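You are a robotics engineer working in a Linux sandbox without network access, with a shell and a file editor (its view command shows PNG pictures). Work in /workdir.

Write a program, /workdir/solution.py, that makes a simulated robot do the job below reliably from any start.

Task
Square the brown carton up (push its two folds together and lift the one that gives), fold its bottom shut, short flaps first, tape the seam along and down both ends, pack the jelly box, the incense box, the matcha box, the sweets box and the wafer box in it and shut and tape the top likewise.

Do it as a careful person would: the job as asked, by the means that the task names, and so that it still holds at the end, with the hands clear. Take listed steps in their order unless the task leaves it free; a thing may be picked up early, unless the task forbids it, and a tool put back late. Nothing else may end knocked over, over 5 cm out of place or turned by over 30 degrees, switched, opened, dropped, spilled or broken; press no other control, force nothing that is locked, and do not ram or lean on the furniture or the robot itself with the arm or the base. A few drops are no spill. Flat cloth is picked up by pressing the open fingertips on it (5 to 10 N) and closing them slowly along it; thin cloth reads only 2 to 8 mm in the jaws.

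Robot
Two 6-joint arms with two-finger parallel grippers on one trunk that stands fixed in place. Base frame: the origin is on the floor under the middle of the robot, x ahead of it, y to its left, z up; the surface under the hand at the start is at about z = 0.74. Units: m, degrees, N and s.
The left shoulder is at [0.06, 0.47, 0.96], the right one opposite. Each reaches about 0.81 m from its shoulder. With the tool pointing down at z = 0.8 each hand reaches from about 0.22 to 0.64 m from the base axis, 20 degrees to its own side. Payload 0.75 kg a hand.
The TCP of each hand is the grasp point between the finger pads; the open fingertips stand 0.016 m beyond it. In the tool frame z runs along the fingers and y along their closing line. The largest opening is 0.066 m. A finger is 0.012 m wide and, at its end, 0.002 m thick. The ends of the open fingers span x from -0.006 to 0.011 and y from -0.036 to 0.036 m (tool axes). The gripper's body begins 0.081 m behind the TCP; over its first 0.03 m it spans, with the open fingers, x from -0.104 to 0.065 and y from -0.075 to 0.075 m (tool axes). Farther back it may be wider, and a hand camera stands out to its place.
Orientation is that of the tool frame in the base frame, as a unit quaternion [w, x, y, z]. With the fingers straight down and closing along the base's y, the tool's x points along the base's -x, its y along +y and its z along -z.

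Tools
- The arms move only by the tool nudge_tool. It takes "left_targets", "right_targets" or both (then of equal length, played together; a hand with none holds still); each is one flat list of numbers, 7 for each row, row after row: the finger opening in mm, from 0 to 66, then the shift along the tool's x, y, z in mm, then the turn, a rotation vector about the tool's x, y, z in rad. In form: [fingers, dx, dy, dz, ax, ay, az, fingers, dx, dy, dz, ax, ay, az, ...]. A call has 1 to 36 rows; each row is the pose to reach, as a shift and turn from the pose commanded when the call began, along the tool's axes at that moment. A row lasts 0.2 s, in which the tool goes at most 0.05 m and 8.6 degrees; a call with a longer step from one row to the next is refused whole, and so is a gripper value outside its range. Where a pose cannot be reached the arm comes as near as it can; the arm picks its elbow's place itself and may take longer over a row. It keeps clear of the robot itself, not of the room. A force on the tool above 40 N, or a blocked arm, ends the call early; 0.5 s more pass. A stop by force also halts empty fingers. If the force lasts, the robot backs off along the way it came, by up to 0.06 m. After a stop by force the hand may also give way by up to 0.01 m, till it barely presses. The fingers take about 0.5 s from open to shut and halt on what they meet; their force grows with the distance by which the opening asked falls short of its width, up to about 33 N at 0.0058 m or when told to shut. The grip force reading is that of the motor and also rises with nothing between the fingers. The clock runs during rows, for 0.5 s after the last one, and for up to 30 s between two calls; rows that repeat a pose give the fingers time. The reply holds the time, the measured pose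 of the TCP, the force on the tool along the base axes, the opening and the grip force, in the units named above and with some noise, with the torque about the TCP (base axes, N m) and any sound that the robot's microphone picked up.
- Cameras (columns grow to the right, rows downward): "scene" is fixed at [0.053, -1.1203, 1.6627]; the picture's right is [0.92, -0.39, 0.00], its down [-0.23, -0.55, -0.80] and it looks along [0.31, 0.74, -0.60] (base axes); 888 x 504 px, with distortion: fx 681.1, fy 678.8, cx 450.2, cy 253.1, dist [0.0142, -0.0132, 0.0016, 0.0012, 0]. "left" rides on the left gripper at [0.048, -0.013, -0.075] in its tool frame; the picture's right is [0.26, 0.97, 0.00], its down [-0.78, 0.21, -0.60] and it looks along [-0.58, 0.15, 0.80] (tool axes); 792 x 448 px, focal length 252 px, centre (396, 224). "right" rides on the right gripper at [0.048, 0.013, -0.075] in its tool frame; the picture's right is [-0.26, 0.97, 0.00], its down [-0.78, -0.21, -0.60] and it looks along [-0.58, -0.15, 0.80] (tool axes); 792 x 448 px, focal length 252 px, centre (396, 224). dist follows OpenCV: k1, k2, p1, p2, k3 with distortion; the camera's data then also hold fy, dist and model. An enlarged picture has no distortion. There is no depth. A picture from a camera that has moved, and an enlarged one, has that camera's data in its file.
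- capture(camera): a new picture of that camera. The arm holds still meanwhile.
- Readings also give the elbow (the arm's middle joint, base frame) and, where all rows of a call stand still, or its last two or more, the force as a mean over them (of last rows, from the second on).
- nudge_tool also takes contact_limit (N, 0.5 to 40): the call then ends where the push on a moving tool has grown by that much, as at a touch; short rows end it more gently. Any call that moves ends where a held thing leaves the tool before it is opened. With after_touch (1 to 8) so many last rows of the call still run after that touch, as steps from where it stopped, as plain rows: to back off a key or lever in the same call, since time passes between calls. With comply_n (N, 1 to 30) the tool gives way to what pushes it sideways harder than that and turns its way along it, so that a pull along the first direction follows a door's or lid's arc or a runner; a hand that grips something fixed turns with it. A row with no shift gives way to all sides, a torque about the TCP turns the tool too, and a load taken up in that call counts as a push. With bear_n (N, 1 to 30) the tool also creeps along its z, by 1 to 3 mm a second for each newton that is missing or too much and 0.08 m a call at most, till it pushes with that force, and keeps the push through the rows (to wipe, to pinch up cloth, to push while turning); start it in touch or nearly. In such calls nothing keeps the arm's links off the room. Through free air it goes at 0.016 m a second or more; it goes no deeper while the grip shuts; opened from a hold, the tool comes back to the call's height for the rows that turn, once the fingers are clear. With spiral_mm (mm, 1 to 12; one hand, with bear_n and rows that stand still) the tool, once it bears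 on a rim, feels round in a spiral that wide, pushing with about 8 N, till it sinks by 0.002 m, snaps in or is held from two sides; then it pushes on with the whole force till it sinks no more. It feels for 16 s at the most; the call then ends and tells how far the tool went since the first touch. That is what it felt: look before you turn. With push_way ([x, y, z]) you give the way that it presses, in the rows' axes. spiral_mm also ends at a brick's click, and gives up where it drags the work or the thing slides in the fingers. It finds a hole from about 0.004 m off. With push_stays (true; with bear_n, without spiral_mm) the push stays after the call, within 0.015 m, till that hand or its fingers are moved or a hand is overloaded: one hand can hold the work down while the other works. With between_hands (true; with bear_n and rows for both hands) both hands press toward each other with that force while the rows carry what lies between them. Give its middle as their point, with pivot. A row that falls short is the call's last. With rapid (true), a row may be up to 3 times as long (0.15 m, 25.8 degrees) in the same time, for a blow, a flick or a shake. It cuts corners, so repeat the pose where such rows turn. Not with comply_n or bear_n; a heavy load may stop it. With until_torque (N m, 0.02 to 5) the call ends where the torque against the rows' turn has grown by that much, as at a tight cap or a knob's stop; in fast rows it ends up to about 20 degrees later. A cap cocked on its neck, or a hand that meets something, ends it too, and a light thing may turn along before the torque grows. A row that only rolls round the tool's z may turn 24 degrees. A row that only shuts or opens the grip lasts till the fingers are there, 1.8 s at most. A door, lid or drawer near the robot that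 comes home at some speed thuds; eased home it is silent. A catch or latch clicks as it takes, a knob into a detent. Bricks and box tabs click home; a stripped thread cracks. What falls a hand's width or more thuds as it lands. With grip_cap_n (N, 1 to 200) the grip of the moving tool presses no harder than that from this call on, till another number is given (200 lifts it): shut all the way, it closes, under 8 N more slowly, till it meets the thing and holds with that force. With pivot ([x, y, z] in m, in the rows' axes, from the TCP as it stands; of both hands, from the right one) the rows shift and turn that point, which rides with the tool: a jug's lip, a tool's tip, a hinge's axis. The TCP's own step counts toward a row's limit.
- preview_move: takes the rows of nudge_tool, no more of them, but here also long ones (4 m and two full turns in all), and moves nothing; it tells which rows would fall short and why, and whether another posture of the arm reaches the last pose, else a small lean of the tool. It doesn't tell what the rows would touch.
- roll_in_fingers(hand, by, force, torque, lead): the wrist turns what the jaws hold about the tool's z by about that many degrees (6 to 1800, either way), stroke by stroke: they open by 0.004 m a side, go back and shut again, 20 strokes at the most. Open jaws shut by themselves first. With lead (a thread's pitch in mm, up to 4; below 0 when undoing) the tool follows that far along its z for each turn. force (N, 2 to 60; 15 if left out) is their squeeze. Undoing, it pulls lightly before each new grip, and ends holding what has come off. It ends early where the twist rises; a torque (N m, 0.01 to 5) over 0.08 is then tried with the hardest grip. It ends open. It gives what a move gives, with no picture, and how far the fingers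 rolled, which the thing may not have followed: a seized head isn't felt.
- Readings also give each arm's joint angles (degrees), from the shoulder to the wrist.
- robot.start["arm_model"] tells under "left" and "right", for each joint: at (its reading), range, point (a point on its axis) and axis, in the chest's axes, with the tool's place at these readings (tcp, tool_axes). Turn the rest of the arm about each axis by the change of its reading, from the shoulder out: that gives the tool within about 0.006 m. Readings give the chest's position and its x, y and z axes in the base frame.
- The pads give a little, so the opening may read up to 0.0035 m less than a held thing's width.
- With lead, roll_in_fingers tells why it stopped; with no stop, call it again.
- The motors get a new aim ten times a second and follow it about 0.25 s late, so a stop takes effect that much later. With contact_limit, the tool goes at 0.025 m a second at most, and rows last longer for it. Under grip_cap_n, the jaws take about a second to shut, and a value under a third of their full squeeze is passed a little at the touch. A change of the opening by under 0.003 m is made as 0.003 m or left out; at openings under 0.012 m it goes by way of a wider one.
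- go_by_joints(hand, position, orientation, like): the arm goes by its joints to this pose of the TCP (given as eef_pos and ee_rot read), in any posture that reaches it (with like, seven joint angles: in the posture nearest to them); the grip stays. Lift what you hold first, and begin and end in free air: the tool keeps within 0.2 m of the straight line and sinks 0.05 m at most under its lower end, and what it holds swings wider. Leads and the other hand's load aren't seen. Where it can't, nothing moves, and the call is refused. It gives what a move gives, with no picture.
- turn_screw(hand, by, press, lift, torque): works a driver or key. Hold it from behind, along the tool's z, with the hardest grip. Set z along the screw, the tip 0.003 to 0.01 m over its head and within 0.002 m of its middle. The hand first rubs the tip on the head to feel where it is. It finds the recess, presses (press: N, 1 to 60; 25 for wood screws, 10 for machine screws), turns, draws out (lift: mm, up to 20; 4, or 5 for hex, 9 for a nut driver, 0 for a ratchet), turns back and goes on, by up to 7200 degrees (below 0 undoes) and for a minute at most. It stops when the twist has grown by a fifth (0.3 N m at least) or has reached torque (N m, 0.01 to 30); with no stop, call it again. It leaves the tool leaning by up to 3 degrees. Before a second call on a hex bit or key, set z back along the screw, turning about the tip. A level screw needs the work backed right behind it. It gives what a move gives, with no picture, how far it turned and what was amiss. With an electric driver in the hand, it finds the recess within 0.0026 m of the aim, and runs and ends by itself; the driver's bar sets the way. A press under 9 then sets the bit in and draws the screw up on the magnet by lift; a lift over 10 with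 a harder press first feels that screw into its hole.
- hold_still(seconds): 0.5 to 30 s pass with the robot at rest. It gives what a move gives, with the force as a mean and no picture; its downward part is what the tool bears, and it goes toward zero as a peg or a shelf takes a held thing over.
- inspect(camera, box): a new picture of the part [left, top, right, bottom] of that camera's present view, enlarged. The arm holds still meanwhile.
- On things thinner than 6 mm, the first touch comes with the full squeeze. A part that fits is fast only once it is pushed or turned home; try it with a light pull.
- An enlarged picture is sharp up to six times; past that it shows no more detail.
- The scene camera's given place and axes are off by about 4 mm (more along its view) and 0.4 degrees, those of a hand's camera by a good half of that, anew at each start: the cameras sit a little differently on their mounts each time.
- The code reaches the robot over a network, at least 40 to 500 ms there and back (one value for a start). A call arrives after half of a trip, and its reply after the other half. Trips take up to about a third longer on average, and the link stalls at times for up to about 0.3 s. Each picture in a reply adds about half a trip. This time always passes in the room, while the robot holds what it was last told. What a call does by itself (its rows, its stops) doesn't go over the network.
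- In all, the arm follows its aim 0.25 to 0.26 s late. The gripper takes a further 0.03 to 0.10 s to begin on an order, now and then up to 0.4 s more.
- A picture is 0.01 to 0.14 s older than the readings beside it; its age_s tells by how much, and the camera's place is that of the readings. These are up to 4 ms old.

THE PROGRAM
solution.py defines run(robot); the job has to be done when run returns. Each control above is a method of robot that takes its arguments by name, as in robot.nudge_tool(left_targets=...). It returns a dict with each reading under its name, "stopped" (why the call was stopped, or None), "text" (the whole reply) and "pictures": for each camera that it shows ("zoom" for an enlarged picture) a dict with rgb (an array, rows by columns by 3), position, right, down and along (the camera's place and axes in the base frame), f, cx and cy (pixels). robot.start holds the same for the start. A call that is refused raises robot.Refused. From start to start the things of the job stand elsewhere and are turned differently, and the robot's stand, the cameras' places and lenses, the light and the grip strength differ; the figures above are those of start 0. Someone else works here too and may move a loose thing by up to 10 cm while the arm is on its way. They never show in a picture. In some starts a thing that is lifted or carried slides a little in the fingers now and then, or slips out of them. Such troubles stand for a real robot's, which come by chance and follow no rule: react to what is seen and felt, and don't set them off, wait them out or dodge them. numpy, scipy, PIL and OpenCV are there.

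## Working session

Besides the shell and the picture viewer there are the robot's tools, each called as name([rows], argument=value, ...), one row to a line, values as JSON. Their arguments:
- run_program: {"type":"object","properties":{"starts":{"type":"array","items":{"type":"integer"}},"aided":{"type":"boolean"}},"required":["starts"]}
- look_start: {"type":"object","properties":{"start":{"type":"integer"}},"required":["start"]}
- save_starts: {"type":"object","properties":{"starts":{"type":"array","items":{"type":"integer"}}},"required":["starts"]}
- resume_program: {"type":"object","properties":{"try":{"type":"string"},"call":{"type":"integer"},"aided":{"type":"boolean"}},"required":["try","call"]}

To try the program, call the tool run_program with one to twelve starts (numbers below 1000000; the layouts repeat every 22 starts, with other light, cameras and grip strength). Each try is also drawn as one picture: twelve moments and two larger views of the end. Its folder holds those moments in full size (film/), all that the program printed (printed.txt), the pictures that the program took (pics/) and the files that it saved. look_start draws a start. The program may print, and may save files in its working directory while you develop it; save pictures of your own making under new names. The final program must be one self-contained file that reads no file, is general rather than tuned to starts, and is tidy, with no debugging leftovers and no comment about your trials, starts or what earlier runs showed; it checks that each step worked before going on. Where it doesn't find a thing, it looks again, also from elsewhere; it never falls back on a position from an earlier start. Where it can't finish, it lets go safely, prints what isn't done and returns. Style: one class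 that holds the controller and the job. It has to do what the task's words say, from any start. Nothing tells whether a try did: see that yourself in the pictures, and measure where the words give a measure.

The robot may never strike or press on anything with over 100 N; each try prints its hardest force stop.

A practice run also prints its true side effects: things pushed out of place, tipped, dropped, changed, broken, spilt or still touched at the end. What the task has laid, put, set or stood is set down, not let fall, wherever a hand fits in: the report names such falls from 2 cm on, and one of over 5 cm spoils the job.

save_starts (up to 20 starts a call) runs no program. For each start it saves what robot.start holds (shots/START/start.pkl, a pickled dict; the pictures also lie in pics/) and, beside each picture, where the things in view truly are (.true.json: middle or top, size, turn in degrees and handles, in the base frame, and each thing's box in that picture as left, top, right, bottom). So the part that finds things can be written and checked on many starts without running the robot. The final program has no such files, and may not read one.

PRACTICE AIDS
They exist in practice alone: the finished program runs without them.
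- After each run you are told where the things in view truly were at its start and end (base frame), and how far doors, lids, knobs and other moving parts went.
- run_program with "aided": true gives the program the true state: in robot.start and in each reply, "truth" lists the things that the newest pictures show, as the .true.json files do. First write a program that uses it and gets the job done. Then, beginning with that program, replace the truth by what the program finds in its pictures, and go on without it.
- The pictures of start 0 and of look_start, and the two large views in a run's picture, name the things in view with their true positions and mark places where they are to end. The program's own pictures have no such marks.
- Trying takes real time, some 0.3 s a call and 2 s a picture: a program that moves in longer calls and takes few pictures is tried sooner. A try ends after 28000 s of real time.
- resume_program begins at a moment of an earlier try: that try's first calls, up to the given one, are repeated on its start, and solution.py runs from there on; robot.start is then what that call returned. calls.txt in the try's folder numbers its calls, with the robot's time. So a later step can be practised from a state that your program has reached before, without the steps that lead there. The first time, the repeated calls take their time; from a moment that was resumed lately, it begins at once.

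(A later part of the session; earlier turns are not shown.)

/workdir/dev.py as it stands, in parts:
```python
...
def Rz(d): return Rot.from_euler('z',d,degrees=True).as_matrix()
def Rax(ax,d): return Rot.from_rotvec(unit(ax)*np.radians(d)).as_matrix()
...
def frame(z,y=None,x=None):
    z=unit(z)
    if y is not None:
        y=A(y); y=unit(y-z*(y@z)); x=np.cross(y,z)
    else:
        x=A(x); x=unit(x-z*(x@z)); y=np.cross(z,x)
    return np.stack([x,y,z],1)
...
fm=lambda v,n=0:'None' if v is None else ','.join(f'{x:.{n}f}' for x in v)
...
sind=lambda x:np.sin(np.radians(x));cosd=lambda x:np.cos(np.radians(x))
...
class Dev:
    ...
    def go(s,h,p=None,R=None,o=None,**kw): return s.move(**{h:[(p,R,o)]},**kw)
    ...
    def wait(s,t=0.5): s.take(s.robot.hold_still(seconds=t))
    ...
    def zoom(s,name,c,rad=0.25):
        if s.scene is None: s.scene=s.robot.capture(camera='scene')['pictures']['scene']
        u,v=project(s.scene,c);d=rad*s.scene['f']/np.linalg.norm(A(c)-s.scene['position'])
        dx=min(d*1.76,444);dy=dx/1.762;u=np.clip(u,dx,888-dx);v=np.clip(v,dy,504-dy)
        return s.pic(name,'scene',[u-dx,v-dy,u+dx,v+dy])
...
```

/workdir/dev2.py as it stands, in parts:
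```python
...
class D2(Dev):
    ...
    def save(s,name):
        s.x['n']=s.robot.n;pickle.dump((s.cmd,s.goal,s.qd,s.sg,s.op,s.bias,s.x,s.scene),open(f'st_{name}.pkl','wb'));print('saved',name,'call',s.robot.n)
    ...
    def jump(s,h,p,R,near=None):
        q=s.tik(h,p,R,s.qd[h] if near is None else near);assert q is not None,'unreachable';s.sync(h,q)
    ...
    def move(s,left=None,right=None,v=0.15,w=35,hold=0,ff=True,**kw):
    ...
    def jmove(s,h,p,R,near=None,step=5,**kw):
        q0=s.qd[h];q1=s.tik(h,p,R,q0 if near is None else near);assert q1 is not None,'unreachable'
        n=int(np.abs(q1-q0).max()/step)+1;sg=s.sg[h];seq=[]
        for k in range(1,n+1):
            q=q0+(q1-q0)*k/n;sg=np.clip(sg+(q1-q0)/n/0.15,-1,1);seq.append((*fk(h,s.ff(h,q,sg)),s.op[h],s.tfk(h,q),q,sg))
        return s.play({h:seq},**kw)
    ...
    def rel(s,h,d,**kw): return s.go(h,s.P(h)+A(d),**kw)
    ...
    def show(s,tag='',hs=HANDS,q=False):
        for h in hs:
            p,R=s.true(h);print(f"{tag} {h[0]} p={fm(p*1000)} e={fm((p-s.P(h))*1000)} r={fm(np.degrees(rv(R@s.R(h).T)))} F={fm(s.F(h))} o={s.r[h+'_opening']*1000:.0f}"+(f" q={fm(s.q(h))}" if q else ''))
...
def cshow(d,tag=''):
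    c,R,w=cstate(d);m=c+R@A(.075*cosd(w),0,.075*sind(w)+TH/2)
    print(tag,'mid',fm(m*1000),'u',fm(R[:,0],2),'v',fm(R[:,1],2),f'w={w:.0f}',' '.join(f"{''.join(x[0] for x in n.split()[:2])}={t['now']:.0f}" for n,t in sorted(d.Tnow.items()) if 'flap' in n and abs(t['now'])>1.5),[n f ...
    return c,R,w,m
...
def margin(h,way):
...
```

resume_program(try="029_start8", call=45, aided=true)

```text
start 8: the program ran to its end; ended at 139 s after 19 calls; force stops 0; side effects: none; picture: runs/030_start8/film.png
truly, at the start (base frame, m): brown carton middle [0.426, -0.128, 0.742], turned -98.0 degrees; jelly box middle [0.347, 0.07, 0.756], turned -83.0 degrees; brown carton inside top [0.382, -0.122, 0.818], turned -98.0 degrees; incense box middle [0.429, 0.1, 0.754], turned -92.0 degrees; matcha box middle [0.618, 0.038, 0.759], turned 87.0 degrees; sweets box middle [0.495, 0.241, 0.756], turned -131.0 degrees; wafer box middle [0.618, 0.15, 0.758], turned 24.0 degrees; brown carton left bottom flap middle [0.347, -0.081, 0.748], turned to 0.0 degrees (shut 90.0, open 0.0); brown carton front bottom flap middle [0.338, -0.116, 0.742], turned to 0.0 degrees (shut 90.0, open 0.0); brown carton left wall middle [0.431, -0.094, 0.748], turned to 2.0 degrees (shut 90.0, open 0.0); brown carton back bottom flap middle [0.316, -0.264, 0.751], turned to 0.0 degrees (shut 90.0, open 0.0); brown carton back wall middle [0.404, -0.277, 0.751], turned to 178.0 degrees (shut 90.0, open 0.0); brown carton right bottom flap middle [0.315, -0.299, 0.744], turned to -0.0 degrees (shut 90.0, open 0.0); brown carton left top flap middle [0.515, -0.106, 0.748], turned to 0.0 degrees (shut 90.0, open 0.0); brown carton front top flap middle [0.514, -0.141,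 0.742], turned to 0.0 degrees (shut 90.0, open 0.0); brown carton right wall middle [0.399, -0.312, 0.744], turned to 2.0 degrees (shut 90.0, open 0.0)
truly, at the end (base frame, m): brown carton middle [0.279, -0.022, 0.866], turned -90.0 degrees; jelly box middle [0.332, 0.251, 0.756], turned -90.0 degrees; incense box middle [0.412, 0.27, 0.754], turned -90.0 degrees; matcha box middle [0.625, 0.04, 0.759], turned 88.0 degrees; sweets box middle [0.495, 0.241, 0.756], turned -131.0 degrees; wafer box middle [0.618, 0.15, 0.758], turned 24.0 degrees; brown carton right bottom flap middle [0.355, -0.137, 0.951], turned to 0.5 degrees (shut 90.0, open 0.0); brown carton right wall middle [0.355, -0.138, 0.866], turned to 86.8 degrees (shut 90.0, open 0.0); brown carton back bottom flap middle [0.433, -0.03, 0.955], turned to -0.9 degrees (shut 90.0, open 0.0); brown carton right top flap middle [0.355, -0.138, 0.782], turned to -0.0 degrees (shut 90.0, open 0.0); brown carton front bottom flap middle [0.279, -0.022, 0.955], turned to 0.1 degrees (shut 90.0, open 0.0); brown carton back wall middle [0.432, -0.03, 0.866], turned to 93.2 degrees (shut 90.0, open 0.0); brown carton back top flap middle [0.432, -0.03, 0.778], turned to 0.0 degrees (shut 90.0, open 0.0); brown carton left bottom flap middle [0.356, 0.086, 0.951], turned to -0.0 degrees (shut 90.0, open 0.0); brown carton front top flap middle [0.28, -0.022, 0.778], turned to 0.9 degrees (shut 90.0, open 0.0); brown carton left wall middle [0.356, 0.086, 0.866], turned to 86.8 degrees (shut 90.0, open 0.0)
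truly, parts that move: brown carton left bottom flap turns from 90 (shut) to 0 (open) degrees: 0 at the start, 0 to 0 on the way, -0 at the end; brown carton front bottom flap turns from 90 (shut) to 0 (open) degrees: 0 at the start, 0 to 0.1 on the way, 0.1 at the end; brown carton left wall turns from 90 (shut) to 0 (open) degrees: 2 at the start, 2 to 89.6 on the way, 86.8 at the end; brown carton back bottom flap turns from 90 (shut) to 0 (open) degrees: 0 at the start, -0.9 to 0.5 on the way, -0.9 at the end; brown carton back wall turns from 90 (shut) to 0 (open) degrees: 178 at the start, 90.4 to 178 on the way, 93.2 at the end; brown carton right bottom flap turns from 90 (shut) to 0 (open) degrees: -0 at the start, -0 to 0.5 on the way, 0.5 at the end; brown carton left top flap turns from 90 (shut) to 0 (open) degrees: 0 at the start, 0 to 0 on the way, 0 at the end; brown carton front top flap turns from 90 (shut) to 0 (open) degrees: 0 at the start, 0 to 0.9 on the way, 0.9 at the end
 mid 365,-80,866 u 0.01,-1.00,-0.00 v -0.00,0.00,-1.00 w=88  
(np.float64(58.83416738868207), array([  19.0809,    1.2073,  118.5141,   53.0991,   57.1058, -100.8499]))
saved stand call 51
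90 mid 355,-26,866 u -0.00,-1.00,0.00 v -0.00,-0.00,-1.00 w=87  
 rest mid 356,-26,866 u -0.00,-1.00,0.00 v -0.00,-0.00,-1.00 w=87  
105 mid 356,-26,866 u -0.00,-1.00,0.00 v -0.00,-0.00,-1.00 w=87  
105 r p=365,-155,921 e=-0,-0,-1 r=0,-0,-0 F=-9,-7,0 o=0
 rest mid 356,-26,866 u -0.00,-1.00,0.00 v -0.00,-0.00,-1.00 w=87  
120 mid 356,-26,866 u -0.00,-1.00,0.00 v -0.00,-0.00,-1.00 w=87  
120 r p=365,-160,914 e=-0,-0,-0 r=0,-0,-0 F=-10,-7,-0 o=0
 rest mid 356,-26,866 u -0.00,-1.00,0.00 v -0.00,-0.00,-1.00 w=87  
135 mid 356,-26,866 u -0.00,-1.00,0.00 v -0.00,-0.00,-1.00 w=87  
135 r p=366,-167,910 e=1,-1,1 r=-0,-0,-0 F=-10,-8,-2 o=0
 rest mid 356,-26,866 u -0.00,-1.00,0.00 v -0.00,-0.00,-1.00 w=87  
145 mid 356,-26,866 u -0.00,-1.00,0.00 v -0.00,-0.00,-1.00 w=87  
145 r p=366,-172,908 e=0,-1,-0 r=-0,0,-0 F=-10,-8,-1 o=0
 rest mid 356,-26,866 u -0.00,-1.00,0.00 v -0.00,-0.00,-1.00 w=87  
 rest mid 356,-26,866 u -0.00,-1.00,0.00 v -0.00,-0.00,-1.00 w=87  
saved r call 64
```

```bash
cd /workdir && ./vw 2 700
```

```text
/workdir/runs/030_start8 2
```

View /workdir/v/a.png

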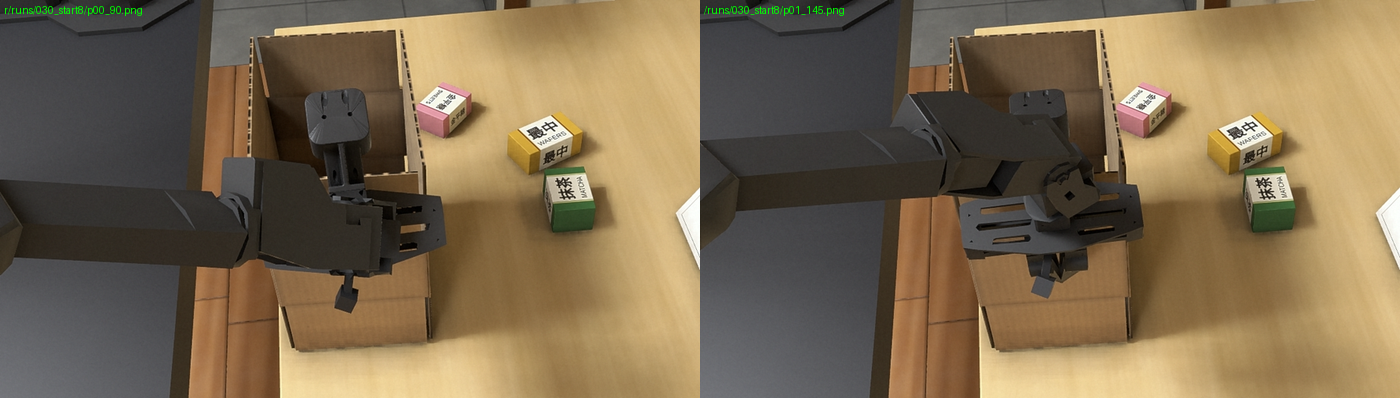

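```bash
cd /workdir && cat > solution.py <<'E'
import sys;sys.path.insert(0,'/workdir')
from dev2 import *
def run(robot):
    d=D2(robot,state='030:r');d.wait()
    c,R,w,m=cshow(d);u,v,n=R.T
    def tip(s,r,a,t):
        o=s*u;hinge=m+o*0.11+0.0465*Z;e=Z*cosd(a)-o*sind(a);nn=o*cosd(a)+Z*sind(a)
        G=frame(-Z*cosd(t)-o*sind(t),x=o);return hinge+e*r+nn*0.009-G[:,2]*0.014,G
    T=lambda s,a:tip(s,.05 if a<=90 else .05-(a-90)*0.0004,a,45 if a<=90 else 45-(a-90)*0.5)
    h='left';p,G=T(-1,-15);d.jmove(h,p+0.07*Z,G,near=margin(h,[T(-1,-15),T(-1,135)])[1]);d.go(h,p);d.go('right',*T(1,-15));d.save('stand')
    mv=lambda L,**k:d.move(left=[T(-1,a) for a in L],right=[T(1,a) for a in L],**k)
    mv((0,30),v=0.06);cshow(d,'30');d.show();mv((60,90),v=0.06);cshow(d,'90');d.show();d.zoom('90',m+0.05*Z,0.2)
    for a in(105,120,135,145):
        mv((90,60,30),v=0.1);cshow(d,' rest')
        mv((60,90,a),v=0.08,hold=2);cshow(d,a);d.show(a)
    d.zoom('145',m+0.05*Z,0.2)
    mv((90,60,30),v=0.1);cshow(d,' rest');d.wait(10);cshow(d,' rest');d.save('r')
E
```

```text
(no output)
```

resume_program(try="030_start8", call=64, aided=true)

```text
start 8: the program ran to its end; ended at 184 s after 18 calls; force stops 0; side effects: none; picture: runs/031_start8/film.png
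truly, at the start (base frame, m): brown carton middle [0.426, -0.128, 0.742], turned -98.0 degrees; jelly box middle [0.347, 0.07, 0.756], turned -83.0 degrees; brown carton inside top [0.382, -0.122, 0.818], turned -98.0 degrees; incense box middle [0.429, 0.1, 0.754], turned -92.0 degrees; matcha box middle [0.618, 0.038, 0.759], turned 87.0 degrees; sweets box middle [0.495, 0.241, 0.756], turned -131.0 degrees; wafer box middle [0.618, 0.15, 0.758], turned 24.0 degrees; brown carton left bottom flap middle [0.347, -0.081, 0.748], turned to 0.0 degrees (shut 90.0, open 0.0); brown carton front bottom flap middle [0.338, -0.116, 0.742], turned to 0.0 degrees (shut 90.0, open 0.0); brown carton left wall middle [0.431, -0.094, 0.748], turned to 2.0 degrees (shut 90.0, open 0.0); brown carton back bottom flap middle [0.316, -0.264, 0.751], turned to 0.0 degrees (shut 90.0, open 0.0); brown carton back wall middle [0.404, -0.277, 0.751], turned to 178.0 degrees (shut 90.0, open 0.0); brown carton right bottom flap middle [0.315, -0.299, 0.744], turned to -0.0 degrees (shut 90.0, open 0.0); brown carton left top flap middle [0.515, -0.106, 0.748], turned to 0.0 degrees (shut 90.0, open 0.0); brown carton front top flap middle [0.514, -0.141, 0.742], turned to 0.0 degrees (shut 90.0, open 0.0); brown carton right wall middle [0.399, -0.312, 0.744], turned to 2.0 degrees (shut 90.0, open 0.0)
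truly, at the end (base frame, m): brown carton middle [0.277, -0.024, 0.866], turned -91.0 degrees; jelly box middle [0.332, 0.251, 0.756], turned -90.0 degrees; incense box middle [0.412, 0.27, 0.754], turned -90.0 degrees; matcha box middle [0.625, 0.04, 0.759], turned 88.0 degrees; sweets box middle [0.495, 0.241, 0.756], turned -131.0 degrees; wafer box middle [0.618, 0.15, 0.758], turned 24.0 degrees; brown carton left bottom flap middle [0.353, 0.05, 0.93], turned to 64.1 degrees (shut 90.0, open 0.0); brown carton right bottom flap middle [0.355, -0.104, 0.925], turned to 72.2 degrees (shut 90.0, open 0.0); brown carton right wall middle [0.353, -0.14, 0.866], turned to 87.4 degrees (shut 90.0, open 0.0); brown carton left wall middle [0.355, 0.084, 0.866], turned to 87.4 degrees (shut 90.0, open 0.0); brown carton front bottom flap middle [0.277, -0.024, 0.955], turned to -0.1 degrees (shut 90.0, open 0.0); brown carton back bottom flap middle [0.431, -0.032, 0.955], turned to -0.9 degrees (shut 90.0, open 0.0); brown carton back wall middle [0.431, -0.032, 0.866], turned to 92.6 degrees (shut 90.0, open 0.0); brown carton right top flap middle [0.353, -0.14, 0.782], turned to -0.0 degrees (shut 90.0, open 0.0); brown carton left top flap middle [0.355, 0.084, 0.782], turned to 0.0 degrees (shut 90.0, open 0.0); brown carton back top flap middle [0.43, -0.032, 0.778], turned to 0.8 degrees (shut 90.0, open 0.0)
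truly, parts that move: brown carton left bottom flap turns from 90 (shut) to 0 (open) degrees: 0 at the start, 0 to 114.8 on the way, 64.1 at the end; brown carton front bottom flap turns from 90 (shut) to 0 (open) degrees: 0 at the start, -0.9 to 0.1 on the way, -0.1 at the end; brown carton left wall turns from 90 (shut) to 0 (open) degrees: 2 at the start, 2 to 88.7 on the way, 87.4 at the end; brown carton back bottom flap turns from 90 (shut) to 0 (open) degrees: 0 at the start, -0.9 to 0.5 on the way, -0.9 at the end; brown carton back wall turns from 90 (shut) to 0 (open) degrees: 178 at the start, 91.3 to 178 on the way, 92.6 at the end; brown carton right bottom flap turns from 90 (shut) to 0 (open) degrees: -0 at the start, -0 to 132.8 on the way, 72.2 at the end; brown carton left top flap turns from 90 (shut) to 0 (open) degrees: 0 at the start, 0 to 0 on the way, 0 at the end; brown carton front top flap turns from 90 (shut) to 0 (open) degrees: 0 at the start, 0 to 0.9 on the way, 0.9 at the end
 mid 356,-26,866 u -0.00,-1.00,0.00 v -0.00,-0.00,-1.00 w=87  
saved stand call 68
30 mid 355,-28,866 u 0.00,-1.00,-0.00 v 0.00,0.00,-1.00 w=87 lb=21 rb=23 
 l p=359,81,971 e=4,5,0 r=0,-0,1 F=-8,13,1 o=0
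 r p=358,-133,971 e=2,-5,0 r=-0,-0,-1 F=-9,-12,1 o=0
90 mid 355,-29,866 u -0.00,-1.00,0.00 v -0.00,-0.00,-1.00 w=87 lb=85 rb=87 
 l p=358,46,937 e=3,2,5 r=-0,-1,0 F=-7,12,4 o=0
 r p=358,-99,936 e=3,-3,4 r=1,-0,-0 F=1,-4,8 o=0
 rest mid 354,-28,866 u -0.00,-1.00,-0.00 v -0.00,0.00,-1.00 w=87 lb=44 rb=45 
105 mid 355,-29,866 u -0.00,-1.00,-0.00 v 0.00,0.00,-1.00 w=87 lb=96 rb=100 
105 l p=356,44,929 e=0,-3,8 r=-1,-0,0 F=-7,6,3 o=0
105 r p=356,-98,926 e=1,1,5 r=1,-0,0 F=-8,-6,2 o=0
 rest mid 355,-29,866 u -0.00,-1.00,-0.00 v 0.00,0.00,-1.00 w=87 lb=50 rb=51 
120 mid 355,-28,866 u 0.00,-1.00,0.00 v -0.00,-0.00,-1.00 w=89 lb=102 rb=113 
120 l p=356,50,927 e=1,-3,13 r=-2,-1,0 F=-7,11,10 o=0
120 r p=356,-103,919 e=1,2,5 r=1,-0,-0 F=-9,-6,3 o=0
 rest mid 355,-29,866 u -0.00,-1.00,-0.00 v 0.00,0.00,-1.00 w=88 lb=55 rb=58 
135 mid 355,-28,866 u 0.00,-1.00,0.00 v -0.00,-0.00,-1.00 w=88 lb=110 rb=124 
135 l p=355,54,924 e=-1,-6,14 r=-2,-1,-0 F=-8,8,8 o=0
135 r p=355,-108,916 e=-0,4,6 r=1,-0,-0 F=-8,-5,2 o=0
 rest mid 355,-29,866 u -0.01,-1.00,0.00 v 0.00,-0.00,-1.00 w=87 lb=60 rb=65 
145 mid 354,-25,866 u -0.00,-1.00,-0.00 v 0.00,0.00,-1.00 w=88 lb=115 rb=133 
145 l p=354,58,922 e=-2,-7,14 r=-2,-1,-0 F=-8,8,8 o=0
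145 r p=355,-112,915 e=-1,5,7 r=1,-1,-0 F=-8,-4,3 o=0
 rest mid 354,-28,866 u -0.01,-1.00,0.00 v 0.00,-0.00,-1.00 w=87 lb=64 rb=72 
 rest mid 354,-28,866 u -0.01,-1.00,0.00 v 0.00,-0.00,-1.00 w=87 lb=64 rb=72 
saved r call 82
```

```bash
cd /workdir && ./vw 2 700
```

```text
/workdir/runs/031_start8 2
```

View /workdir/v/a.png

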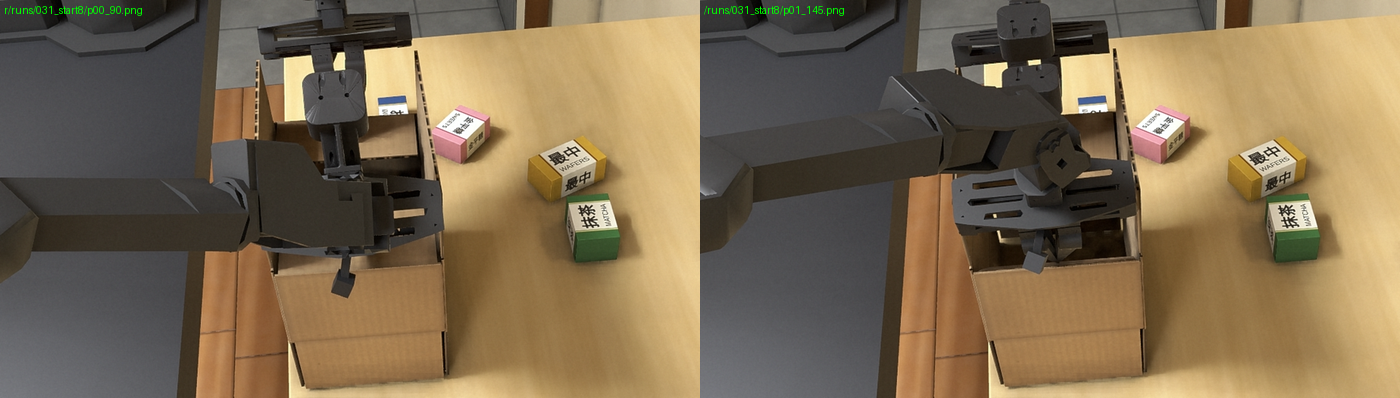

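```bash
cd /workdir
cat > solution.py <<'E'
import sys;sys.path.insert(0,'/workdir')
from dev2 import *
def run(robot):
    d=D2(robot,state='031:stand');d.wait()
    c,R,w,m=cshow(d);u,v,n=R.T;t=50
    def tip(s,ang,rho,op,r=.036,a=.045,back=0):
        o=s*u;wv=-s*n;hinge=m+o*0.11+0.0465*Z+wv*(a-0.075);e=Z*cosd(ang)-o*sind(ang);nn=o*cosd(ang)+Z*sind(ang)
        Q=Rax(np.cross(Z,wv),rho) ;G=Q@frame(-Z*cosd(t)-o*sind(t),x=o);yi=Q@wv
        return hinge+e*r+nn*0.009-G[:,2]*(0.014+back)-yi*op/2000,G,op
    mv=lambda L,**k:d.move(left=[tip(-1,*a) for a in L],right=[tip(1,*a) for a in L],**k)
    mv([(-25,0,66,.05)]);mv([(0,0,66,.05),(30,0,66,.05),(60,0,66,.042),(97,0,66)],v=0.06);cshow(d,'short');d.show();d.zoom('short',m+0.05*Z,0.2);d.save('short')
    mv([(97,15,66),(97,30,66),(97,45,66)],w=25);cshow(d,'roll');d.show();d.zoom('roll',m+0.05*Z,0.2)
    mv([(97,45,o) for o in(62,58,54,50,46)]);cshow(d,'46');d.show()
    mv([(97,45,o) for o in(42,38,34,30)]);cshow(d,'30');d.show()
    mv([(97,45,o) for o in(26,22,18)]);cshow(d,'18');d.show();d.zoom('shut',m+0.05*Z,0.2);d.save('pinched')
    mv([(97,45,o) for o in(26,34,42,50,58,66)]);cshow(d,'open')
    mv([(97,45,66,.036,.045,.07)],v=0.08);cshow(d,'out');d.zoom('out',m+0.05*Z,0.2);d.save('out')
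E
```

```text
(no output)
```

resume_program(try="031_start8", call=68, aided=true)

```text
start 8: the program crashed; ended at 153 s after 4 calls; force stops 0; side effects: gift carton left bottom is still touched; gift carton right bottom is still touched; picture: runs/032_start8/film.png
truly, at the start (base frame, m): brown carton middle [0.426, -0.128, 0.742], turned -98.0 degrees; jelly box middle [0.347, 0.07, 0.756], turned -83.0 degrees; brown carton inside top [0.382, -0.122, 0.818], turned -98.0 degrees; incense box middle [0.429, 0.1, 0.754], turned -92.0 degrees; matcha box middle [0.618, 0.038, 0.759], turned 87.0 degrees; sweets box middle [0.495, 0.241, 0.756], turned -131.0 degrees; wafer box middle [0.618, 0.15, 0.758], turned 24.0 degrees; brown carton left bottom flap middle [0.347, -0.081, 0.748], turned to 0.0 degrees (shut 90.0, open 0.0); brown carton front bottom flap middle [0.338, -0.116, 0.742], turned to 0.0 degrees (shut 90.0, open 0.0); brown carton left wall middle [0.431, -0.094, 0.748], turned to 2.0 degrees (shut 90.0, open 0.0); brown carton back bottom flap middle [0.316, -0.264, 0.751], turned to 0.0 degrees (shut 90.0, open 0.0); brown carton back wall middle [0.404, -0.277, 0.751], turned to 178.0 degrees (shut 90.0, open 0.0); brown carton right bottom flap middle [0.315, -0.299, 0.744], turned to -0.0 degrees (shut 90.0, open 0.0); brown carton left top flap middle [0.515, -0.106, 0.748], turned to 0.0 degrees (shut 90.0, open 0.0); brown carton front top flap middle [0.514, -0.141, 0.742], turned to 0.0 degrees (shut 90.0, open 0.0); brown carton right wall middle [0.399, -0.312, 0.744], turned to 2.0 degrees (shut 90.0, open 0.0)
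truly, at the end (base frame, m): brown carton middle [0.275, -0.044, 0.866], turned -75.0 degrees; jelly box middle [0.332, 0.251, 0.756], turned -90.0 degrees; incense box middle [0.412, 0.27, 0.754], turned -90.0 degrees; matcha box middle [0.625, 0.04, 0.759], turned 88.0 degrees; sweets box middle [0.495, 0.241, 0.756], turned -131.0 degrees; wafer box middle [0.618, 0.15, 0.758], turned 24.0 degrees; brown carton left bottom flap middle [0.329, 0.044, 0.926], turned to 70.0 degrees (shut 90.0, open 0.0); brown carton right bottom flap middle [0.371, -0.102, 0.925], turned to 72.1 degrees (shut 90.0, open 0.0); brown carton left wall middle [0.322, 0.079, 0.866], turned to 86.4 degrees (shut 90.0, open 0.0); brown carton right wall middle [0.378, -0.138, 0.866], turned to 86.4 degrees (shut 90.0, open 0.0); brown carton back bottom flap middle [0.428, -0.014, 0.955], turned to -3.6 degrees (shut 90.0, open 0.0); brown carton front bottom flap middle [0.273, -0.045, 0.955], turned to -3.0 degrees (shut 90.0, open 0.0); brown carton back wall middle [0.425, -0.015, 0.866], turned to 93.6 degrees (shut 90.0, open 0.0); brown carton left top flap middle [0.322, 0.079, 0.782], turned to 0.0 degrees (shut 90.0, open 0.0); brown carton right top flap middle [0.378, -0.138, 0.782], turned to -0.0 degrees (shut 90.0, open 0.0); brown carton back top flap middle [0.425, -0.015, 0.778], turned to 0.6 degrees (shut 90.0, open 0.0)
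truly, parts that move: brown carton left bottom flap turns from 90 (shut) to 0 (open) degrees: 0 at the start, 0 to 70 on the way, 70 at the end; brown carton front bottom flap turns from 90 (shut) to 0 (open) degrees: 0 at the start, -3 to 0.1 on the way, -3 at the end; brown carton left wall turns from 90 (shut) to 0 (open) degrees: 2 at the start, 2 to 86.8 on the way, 86.4 at the end; brown carton back bottom flap turns from 90 (shut) to 0 (open) degrees: 0 at the start, -3.6 to 0 on the way, -3.6 at the end; brown carton back wall turns from 90 (shut) to 0 (open) degrees: 178 at the start, 93.2 to 178 on the way, 93.6 at the end; brown carton right bottom flap turns from 90 (shut) to 0 (open) degrees: -0 at the start, -0 to 72.1 on the way, 72.1 at the end; brown carton left top flap turns from 90 (shut) to 0 (open) degrees: 0 at the start, 0 to 0 on the way, 0 at the end; brown carton front top flap turns from 90 (shut) to 0 (open) degrees: 0 at the start, 0 to 0.9 on the way, 0.9 at the end
 mid 356,-26,866 u -0.00,-1.00,0.00 v -0.00,-0.00,-1.00 w=87  
short mid 350,-29,866 u 0.25,-0.97,0.00 v -0.00,-0.00,-1.00 w=86 bb=-4 fb=-3 lb=70 rb=72 
 l p=299,56,943 e=6,-2,17 r=-2,-2,0 F=4,2,16 o=66
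 r p=422,-109,943 e=4,1,17 r=2,-0,-1 F=3,-4,16 o=66
saved short call 72
Traceback (most recent call last):
  File "solution.py", line 12, in run
    mv([(97,15,66),(97,30,66),(97,45,66)],w=25);cshow(d,'roll');d.show();d.zoom('roll',m+0.05*Z,0.2)
    ~~^^^^^^^^^^^^^^^^^^^^^^^^^^^^^^^^^^^^^^^^^
  File "solution.py", line 10, in <lambda>
    mv=lambda L,**k:d.move(left=[tip(-1,*a) for a in L],right=[tip(1,*a) for a in L],**k)
                    ~~~~~~^^^^^^^^^^^^^^^^^^^^^^^^^^^^^^^^^^^^^^^^^^^^^^^^^^^^^^^^^^^^^^^
  File "/workdir/dev2.py", line 58, in move
    assert q1 is not None and np.abs(q1-q).max()<75,f'unreachable {h} {g[0]} {q} {q1} {ik_all(h,*g)}'
           ^^^^^^^^^^^^^^^^^^^^^^^^^^^^^^^^^^^^^^^^
AssertionError: unreachable right [ 0.4048 -0.11    0.9453] [  35.5632   10.0119  120.8901  107.5073   23.5933 -162.3163] [ 36.7415   9.3452 123.1671 -59.6042 -23.6152   2.0293] [array([  38.3521,   10.1126,  121.9952,  116.5264,   22.5064, -177.9069]), array([ 38.3521,  10.1126, 121.9952, -63.4736, -22.5064,   2.0931])]
```

```bash
cd /workdir && ./vw 2 700
```

```text
/workdir/runs/032_start8 1
```

View /workdir/v/a.png

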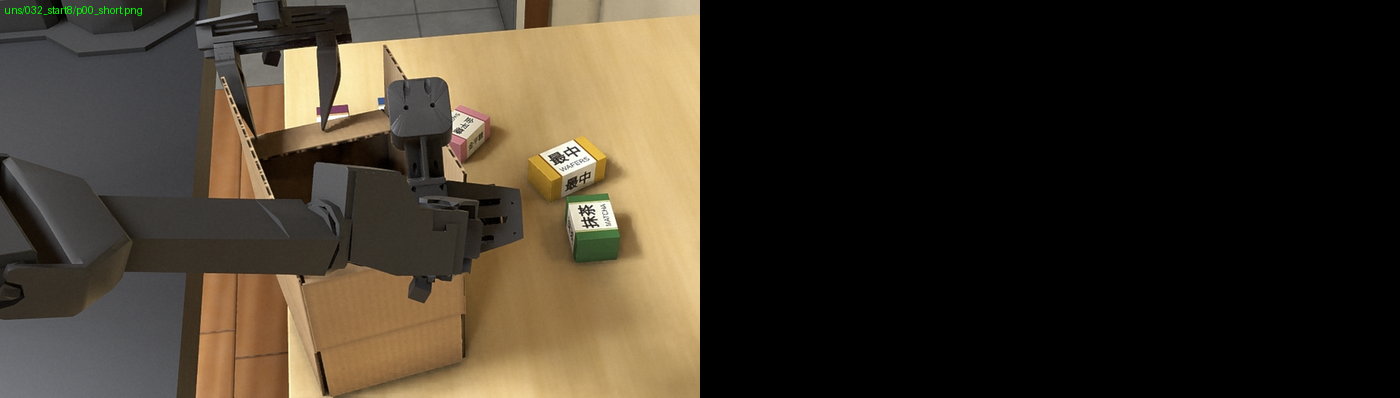

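```bash
cd /workdir && cat > solution.py <<'E'
import sys;sys.path.insert(0,'/workdir')
from dev2 import *
def run(robot):
    d=D2(robot,state='031:r');d.wait()
    c,R,w,m=cshow(d);u,v,n=R.T;t=50
    def tip(s,dz,rho,op,back=0,r=.042,a=.045):
        o=s*u;wv=-s*n;P=m+o*(0.11-r)+(0.0465+0.0035+0.006+dz)*Z+wv*(a-0.075)
        Q=Rax(np.cross(Z,wv),rho) ;G=Q@frame(-Z*cosd(t)-o*sind(t),x=o);yi=Q@wv
        return P-G[:,2]*(0.014+back)-yi*op/2000,G,op
    mv=lambda L,**k:d.move(left=[tip(-1,*a) for a in L],right=[tip(1,*a) for a in L],**k)
    for h,s in(('left',-1),('right',1)):
        way=[tip(s,.025,0,66,.08),tip(s,0,0,66),tip(s,0,45,66),tip(s,0,45,20),tip(s,0,45,66,.08)];mg,q=margin(h,way);print(h,mg,fm(q))
        d.rel(h,s*u*0.05+0.05*Z);d.op[h]=66;d.jmove(h,*way[0][:2],near=q)
    mv([(.025,0,66,.08),(.025,0,66),(-.008,0,66)],v=0.06);cshow(d,'short');d.show();d.zoom('short',m+0.05*Z,0.2);d.save('short')
    mv([(-.008,k,66) for k in(15,30,45)],w=25);cshow(d,'roll');d.show();d.zoom('roll',m+0.05*Z,0.2)
    mv([(-.008,45,o) for o in(62,58,54,50,46)]);cshow(d,'46');d.show()
    mv([(-.008,45,o) for o in(42,38,34,30)]);cshow(d,'30');d.show()
    mv([(-.008,45,o) for o in(26,22,18)]);cshow(d,'18');d.show();d.zoom('shut',m+0.05*Z,0.2);d.save('pinched')
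    mv([(0,45,o) for o in(26,34,42,50,58,66)]);cshow(d,'open')
    mv([(0.005,45,66,.07)],v=0.08);cshow(d,'out');d.zoom('out',m+0.05*Z,0.2);d.save('out')
E
```

```text
(no output)
```

resume_program(try="031_start8", call=82, aided=true)

```text
start 8: the program ran to its end; ended at 213 s after 16 calls; force stops 0; side effects: none; picture: runs/033_start8/film.png
truly, at the start (base frame, m): brown carton middle [0.426, -0.128, 0.742], turned -98.0 degrees; jelly box middle [0.347, 0.07, 0.756], turned -83.0 degrees; brown carton inside top [0.382, -0.122, 0.818], turned -98.0 degrees; incense box middle [0.429, 0.1, 0.754], turned -92.0 degrees; matcha box middle [0.618, 0.038, 0.759], turned 87.0 degrees; sweets box middle [0.495, 0.241, 0.756], turned -131.0 degrees; wafer box middle [0.618, 0.15, 0.758], turned 24.0 degrees; brown carton left bottom flap middle [0.347, -0.081, 0.748], turned to 0.0 degrees (shut 90.0, open 0.0); brown carton front bottom flap middle [0.338, -0.116, 0.742], turned to 0.0 degrees (shut 90.0, open 0.0); brown carton left wall middle [0.431, -0.094, 0.748], turned to 2.0 degrees (shut 90.0, open 0.0); brown carton back bottom flap middle [0.316, -0.264, 0.751], turned to 0.0 degrees (shut 90.0, open 0.0); brown carton back wall middle [0.404, -0.277, 0.751], turned to 178.0 degrees (shut 90.0, open 0.0); brown carton right bottom flap middle [0.315, -0.299, 0.744], turned to -0.0 degrees (shut 90.0, open 0.0); brown carton left top flap middle [0.515, -0.106, 0.748], turned to 0.0 degrees (shut 90.0, open 0.0); brown carton front top flap middle [0.514, -0.141, 0.742], turned to 0.0 degrees (shut 90.0, open 0.0); brown carton right wall middle [0.399, -0.312, 0.744], turned to 2.0 degrees (shut 90.0, open 0.0)
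truly, at the end (base frame, m): brown carton middle [0.288, 0.012, 0.866], turned -120.0 degrees; jelly box middle [0.332, 0.251, 0.756], turned -90.0 degrees; incense box middle [0.412, 0.27, 0.754], turned -90.0 degrees; matcha box middle [0.625, 0.04, 0.759], turned 88.0 degrees; sweets box middle [0.495, 0.241, 0.756], turned -131.0 degrees; wafer box middle [0.618, 0.15, 0.758], turned 24.0 degrees; brown carton left bottom flap middle [0.393, 0.04, 0.927], turned to 69.1 degrees (shut 90.0, open 0.0); brown carton right bottom flap middle [0.317, -0.092, 0.925], turned to 72.3 degrees (shut 90.0, open 0.0); brown carton front bottom flap middle [0.292, 0.009, 0.955], turned to 7.4 degrees (shut 90.0, open 0.0); brown carton back bottom flap middle [0.417, -0.062, 0.955], turned to 7.4 degrees (shut 90.0, open 0.0); brown carton right wall middle [0.299, -0.124, 0.866], turned to 89.9 degrees (shut 90.0, open 0.0); brown carton left wall middle [0.41, 0.07, 0.866], turned to 89.9 degrees (shut 90.0, open 0.0); brown carton back wall middle [0.421, -0.065, 0.866], turned to 90.1 degrees (shut 90.0, open 0.0); brown carton right top flap middle [0.299, -0.124, 0.782], turned to -0.0 degrees (shut 90.0, open 0.0); brown carton left top flap middle [0.41, 0.07, 0.782], turned to 0.0 degrees (shut 90.0, open 0.0); brown carton front top flap middle [0.288, 0.012, 0.778], turned to 0.1 degrees (shut 90.0, open 0.0)
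truly, parts that move: brown carton left bottom flap turns from 90 (shut) to 0 (open) degrees: 0 at the start, 0 to 114.8 on the way, 69.1 at the end; brown carton front bottom flap turns from 90 (shut) to 0 (open) degrees: 0 at the start, -0.9 to 20.8 on the way, 7.4 at the end; brown carton left wall turns from 90 (shut) to 0 (open) degrees: 2 at the start, 2 to 91.4 on the way, 89.9 at the end; brown carton back bottom flap turns from 90 (shut) to 0 (open) degrees: 0 at the start, -0.9 to 20.8 on the way, 7.4 at the end; brown carton back wall turns from 90 (shut) to 0 (open) degrees: 178 at the start, 88.6 to 178 on the way, 90.1 at the end; brown carton right bottom flap turns from 90 (shut) to 0 (open) degrees: -0 at the start, -0 to 132.8 on the way, 72.3 at the end; brown carton left top flap turns from 90 (shut) to 0 (open) degrees: 0 at the start, 0 to 0 on the way, 0 at the end; brown carton front top flap turns from 90 (shut) to 0 (open) degrees: 0 at the start, -0.2 to 0.9 on the way, 0.1 at the end
 mid 354,-28,866 u -0.01,-1.00,0.00 v 0.00,-0.00,-1.00 w=87 lb=64 rb=72 
left 41.336929965167634 41,-4,119,57,43,-85
right 42.90207746775849 23,9,103,-125,-59,87
short mid 354,-28,866 u -0.01,-1.00,0.00 v -0.00,-0.00,-1.00 w=88 lb=96 rb=97 
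 l p=291,50,928 e=-1,-1,5 r=-0,-1,-0 F=2,-1,6 o=66
 r p=417,-106,928 e=1,1,5 r=0,-0,-0 F=3,0,7 o=66
saved short call 89
roll mid 354,-29,867 u -0.08,-1.00,-0.00 v 0.00,0.00,-1.00 w=88 bb=10 fb=10 lb=94 rb=92 
 l p=306,50,949 e=-1,-1,5 r=-1,-1,-0 F=-13,8,5 o=66
 r p=403,-108,951 e=3,-1,7 r=1,-0,-0 F=11,6,2 o=66
   ! stopped in row 5 (right hand): the held thing left the tool; the commanded pose is now the measured one
46 mid 355,-30,867 u -0.14,-0.99,0.00 v -0.00,-0.00,-1.00 w=90 bb=16 fb=16 lb=84 rb=82 
 l p=310,47,950 e=0,0,0 r=0,0,0 F=1,-1,2 o=47
 r p=401,-108,953 e=0,0,0 r=0,0,0 F=1,1,1 o=47
30 mid 357,-30,867 u -0.21,-0.98,0.00 v -0.00,-0.00,-1.00 w=90 bb=21 fb=21 lb=82 rb=82 
 l p=317,47,952 e=-3,-4,21 r=-2,-2,-1 F=-17,10,8 o=32
 r p=399,-108,953 e=12,-1,21 r=3,-1,-1 F=12,2,12 o=32
18 mid 357,-27,866 u -0.42,-0.91,-0.00 v -0.00,0.00,-1.00 w=90 bb=20 fb=19 lb=82 rb=81 
 l p=323,49,946 e=-2,-2,19 r=-2,-1,-1 F=-15,9,7 o=19
 r p=392,-106,948 e=9,1,21 r=2,-1,-1 F=8,0,12 o=19
saved pinched call 95
open mid 354,-27,866 u -0.50,-0.86,-0.00 v 0.00,-0.00,-1.00 w=91 bb=8 fb=8 lb=83 rb=84 
out mid 355,-27,866 u -0.50,-0.87,0.00 v -0.00,-0.00,-1.00 w=90 bb=7 fb=7 lb=69 rb=72 
saved out call 98
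```

```bash
cd /workdir && ./vw 2 700
```

```text
/workdir/runs/033_start8 4
```

View /workdir/v/a.png

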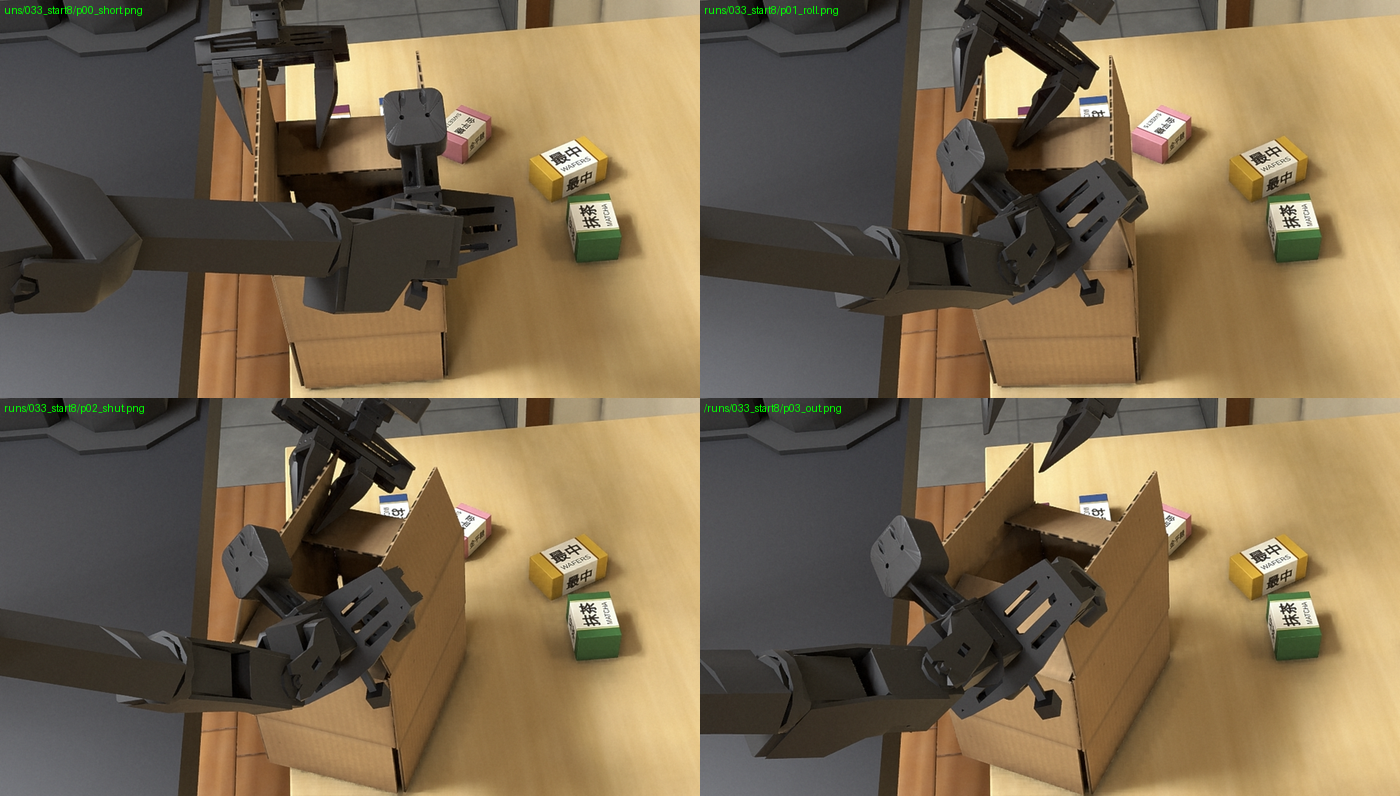

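```bash
cd /workdir
cat > solution.py <<'E'
import sys;sys.path.insert(0,'/workdir')
from dev2 import *
def run(robot):
    d=D2(robot,state='033:out');d.wait()
    c,R,w,m=cshow(d);u,v,n=R.T
    def tip(s,a,r=.062,t=50):
        o=s*n;hinge=m+o*0.075+0.0505*Z;e=Z*cosd(a)-o*sind(a);nn=o*cosd(a)+Z*sind(a);az=Rz(-25)@o
        G=frame(-Z*cosd(t)-az*sind(t),x=az);return hinge+e*r+nn*0.008-G[:,2]*0.014,G,0
    for h,s in(('left',-1),('right',1)):
        way=[tip(s,-20),tip(s,90)];mg,q=margin(h,way);print(h,mg,fm(q))
        d.rel(h,0.04*Z);d.op[h]=0;d.jump(h,way[0][0]+0.05*Z+s*n*0.01,way[0][1],near=q)
    mv=lambda L,**k:d.move(left=[tip(-1,a) for a in L],right=[tip(1,a) for a in L],**k)
    mv([-20]);d.save('pre')
    for a in(15,25,35,45,60,75,90,100):
        mv([a],v=0.04);cshow(d,a);d.show(a)
        if a in(35,100): d.zoom('a',m+0.05*Z,0.2)
    d.save('shut')
E
```

```text
(no output)
```

resume_program(try="033_start8", call=98, aided=true)

```text
start 8: the program ran to its end; ended at 241 s after 16 calls; force stops 5, the hardest at 40 N; side effects: gift carton back bottom is still touched; gift carton front bottom is still touched; picture: runs/034_start8/film.png
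truly, at the start (base frame, m): brown carton middle [0.426, -0.128, 0.742], turned -98.0 degrees; jelly box middle [0.347, 0.07, 0.756], turned -83.0 degrees; brown carton inside top [0.382, -0.122, 0.818], turned -98.0 degrees; incense box middle [0.429, 0.1, 0.754], turned -92.0 degrees; matcha box middle [0.618, 0.038, 0.759], turned 87.0 degrees; sweets box middle [0.495, 0.241, 0.756], turned -131.0 degrees; wafer box middle [0.618, 0.15, 0.758], turned 24.0 degrees; brown carton left bottom flap middle [0.347, -0.081, 0.748], turned to 0.0 degrees (shut 90.0, open 0.0); brown carton front bottom flap middle [0.338, -0.116, 0.742], turned to 0.0 degrees (shut 90.0, open 0.0); brown carton left wall middle [0.431, -0.094, 0.748], turned to 2.0 degrees (shut 90.0, open 0.0); brown carton back bottom flap middle [0.316, -0.264, 0.751], turned to 0.0 degrees (shut 90.0, open 0.0); brown carton back wall middle [0.404, -0.277, 0.751], turned to 178.0 degrees (shut 90.0, open 0.0); brown carton right bottom flap middle [0.315, -0.299, 0.744], turned to -0.0 degrees (shut 90.0, open 0.0); brown carton left top flap middle [0.515, -0.106, 0.748], turned to 0.0 degrees (shut 90.0, open 0.0); brown carton front top flap middle [0.514, -0.141, 0.742], turned to 0.0 degrees (shut 90.0, open 0.0); brown carton right wall middle [0.399, -0.312, 0.744], turned to 2.0 degrees (shut 90.0, open 0.0)
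truly, at the end (base frame, m): brown carton middle [0.298, -0.021, 0.867], turned -105.0 degrees; jelly box middle [0.332, 0.251, 0.756], turned -90.0 degrees; incense box middle [0.412, 0.27, 0.754], turned -90.0 degrees; matcha box middle [0.625, 0.04, 0.759], turned 88.0 degrees; sweets box middle [0.495, 0.241, 0.756], turned -131.0 degrees; wafer box middle [0.618, 0.15, 0.758], turned 24.0 degrees; brown carton front bottom flap middle [0.304, -0.023, 0.955], turned to 8.0 degrees (shut 90.0, open 0.0); brown carton back bottom flap middle [0.442, -0.06, 0.955], turned to 7.0 degrees (shut 90.0, open 0.0); brown carton right bottom flap middle [0.352, -0.114, 0.925], turned to 72.0 degrees (shut 90.0, open 0.0); brown carton back wall middle [0.447, -0.061, 0.866], turned to 89.9 degrees (shut 90.0, open 0.0); brown carton left bottom flap middle [0.393, 0.032, 0.927], turned to 69.4 degrees (shut 90.0, open 0.0); brown carton right wall middle [0.343, -0.149, 0.866], turned to 90.1 degrees (shut 90.0, open 0.0); brown carton left wall middle [0.402, 0.067, 0.866], turned to 90.1 degrees (shut 90.0, open 0.0); brown carton front top flap middle [0.297, -0.021, 0.778], turned to -1.5 degrees (shut 90.0, open 0.0); brown carton back top flap middle [0.442, -0.06, 0.778], turned to 6.2 degrees (shut 90.0, open 0.0); brown carton right top flap middle [0.343, -0.149, 0.781], turned to -0.0 degrees (shut 90.0, open 0.0)
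truly, parts that move: brown carton left bottom flap turns from 90 (shut) to 0 (open) degrees: 0 at the start, 0 to 96.7 on the way, 69.4 at the end; brown carton front bottom flap turns from 90 (shut) to 0 (open) degrees: 0 at the start, -0.1 to 20.8 on the way, 8 at the end; brown carton left wall turns from 90 (shut) to 0 (open) degrees: 2 at the start, 2 to 91.4 on the way, 90.1 at the end; brown carton back bottom flap turns from 90 (shut) to 0 (open) degrees: 0 at the start, -0.9 to 20.8 on the way, 7 at the end; brown carton back wall turns from 90 (shut) to 0 (open) degrees: 178 at the start, 88.6 to 178 on the way, 89.9 at the end; brown carton right bottom flap turns from 90 (shut) to 0 (open) degrees: -0 at the start, -0 to 97.4 on the way, 72 at the end; brown carton left top flap turns from 90 (shut) to 0 (open) degrees: 0 at the start, 0 to 0 on the way, 0 at the end; brown carton front top flap turns from 90 (shut) to 0 (open) degrees: 0 at the start, -2.4 to 0.8 on the way, -1.5 at the end
 
left 51.522358003148085 71,2,118,-47,17,56
right 27.7479784393674 28,42,54,50,91,-99
saved pre call 104
15 mid 362,-16,866 u -0.48,-0.88,-0.00 v 0.00,-0.00,-1.00 w=90 bb=8 fb=7 lb=68 rb=72 
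15 l p=284,14,987 e=-7,-2,-1 r=0,-0,-1 F=-11,13,0 o=0
15 r p=425,-73,985 e=7,-4,-3 r=-0,-0,-1 F=22,7,1 o=0
25 mid 364,-20,866 u -0.46,-0.89,0.00 v 0.00,-0.00,-1.00 w=90 bb=7 bt=2 fb=8 lb=68 rb=72 
25 l p=285,5,987 e=-15,-5,2 r=-0,0,-2 F=-18,19,4 o=0
25 r p=428,-76,984 e=19,-13,-1 r=-0,-1,-3 F=31,4,4 o=0
35 mid 365,-25,866 u -0.42,-0.91,-0.00 v 0.00,-0.00,-1.00 w=90 bb=7 bt=4 fb=8 lb=68 rb=72 
35 l p=286,-3,987 e=-22,-8,6 r=-0,0,-2 F=-26,23,5 o=0
35 r p=430,-79,984 e=30,-21,3 r=-0,-2,-4 F=37,-0,5 o=0
   ! stopped in row 2 (right hand): the force on the tool passed its limit at 40 N (the readings are from after the stop); the commanded pose is now the measured one
45 mid 365,-32,866 u -0.39,-0.92,0.00 v 0.00,-0.00,-1.00 w=90 bb=7 fb=8 lb=68 rb=72 
45 l p=286,-11,986 e=0,0,0 r=0,0,0 F=0,-5,-1 o=0
45 r p=434,-82,984 e=0,0,0 r=0,0,0 F=-8,-5,-3 o=0
   ! stopped in row 9 (right hand): the force on the tool passed its limit at 40 N (the readings are from after the stop); the commanded pose is now the measured one
60 mid 366,-37,866 u -0.33,-0.94,0.00 v -0.00,-0.00,-1.00 w=90 bb=7 bt=4 fb=8 lb=69 rb=72 
60 l p=287,-20,986 e=0,0,0 r=0,0,0 F=-1,-0,-1 o=0
60 r p=437,-84,984 e=0,0,0 r=0,0,0 F=-1,-1,-2 o=0
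   ! stopped in row 10 (right hand): the force on the tool passed its limit at 40 N (the readings are from after the stop); the commanded pose is now the measured one
75 mid 369,-39,867 u -0.29,-0.96,-0.00 v -0.00,0.00,-1.00 w=90 bb=7 bt=5 fb=8 lb=69 rb=72 
75 l p=288,-28,985 e=0,0,0 r=0,0,0 F=-2,4,-2 o=0
75 r p=439,-84,983 e=0,0,0 r=0,0,0 F=-4,-2,-1 o=0
   ! stopped in row 9 (right hand): the force on the tool passed its limit at 40 N (the readings are from after the stop); the commanded pose is now the measured one
90 mid 371,-40,867 u -0.27,-0.96,-0.00 v -0.00,0.00,-1.00 w=90 bb=7 bt=5 fb=8 lb=69 rb=72 
90 l p=290,-34,985 e=0,0,0 r=0,0,0 F=-0,1,-2 o=0
90 r p=441,-84,983 e=0,0,0 r=0,0,0 F=-1,-1,0 o=0
   ! stopped in row 10 (right hand): the force on the tool passed its limit at 40 N (the readings are from after the stop); the commanded pose is now the measured one
100 mid 372,-41,866 u -0.26,-0.96,-0.00 v -0.00,0.00,-1.00 w=90 bb=7 bt=6 fb=8 ft=-2 lb=69 rb=72 
100 l p=292,-37,983 e=0,0,0 r=0,0,0 F=-1,3,0 o=0
100 r p=443,-85,983 e=0,0,0 r=0,0,0 F=-0,-0,0 o=0
saved shut call 114
```

```bash
cd /workdir && ./vw 2 700
```

```text
/workdir/runs/034_start8 2
```

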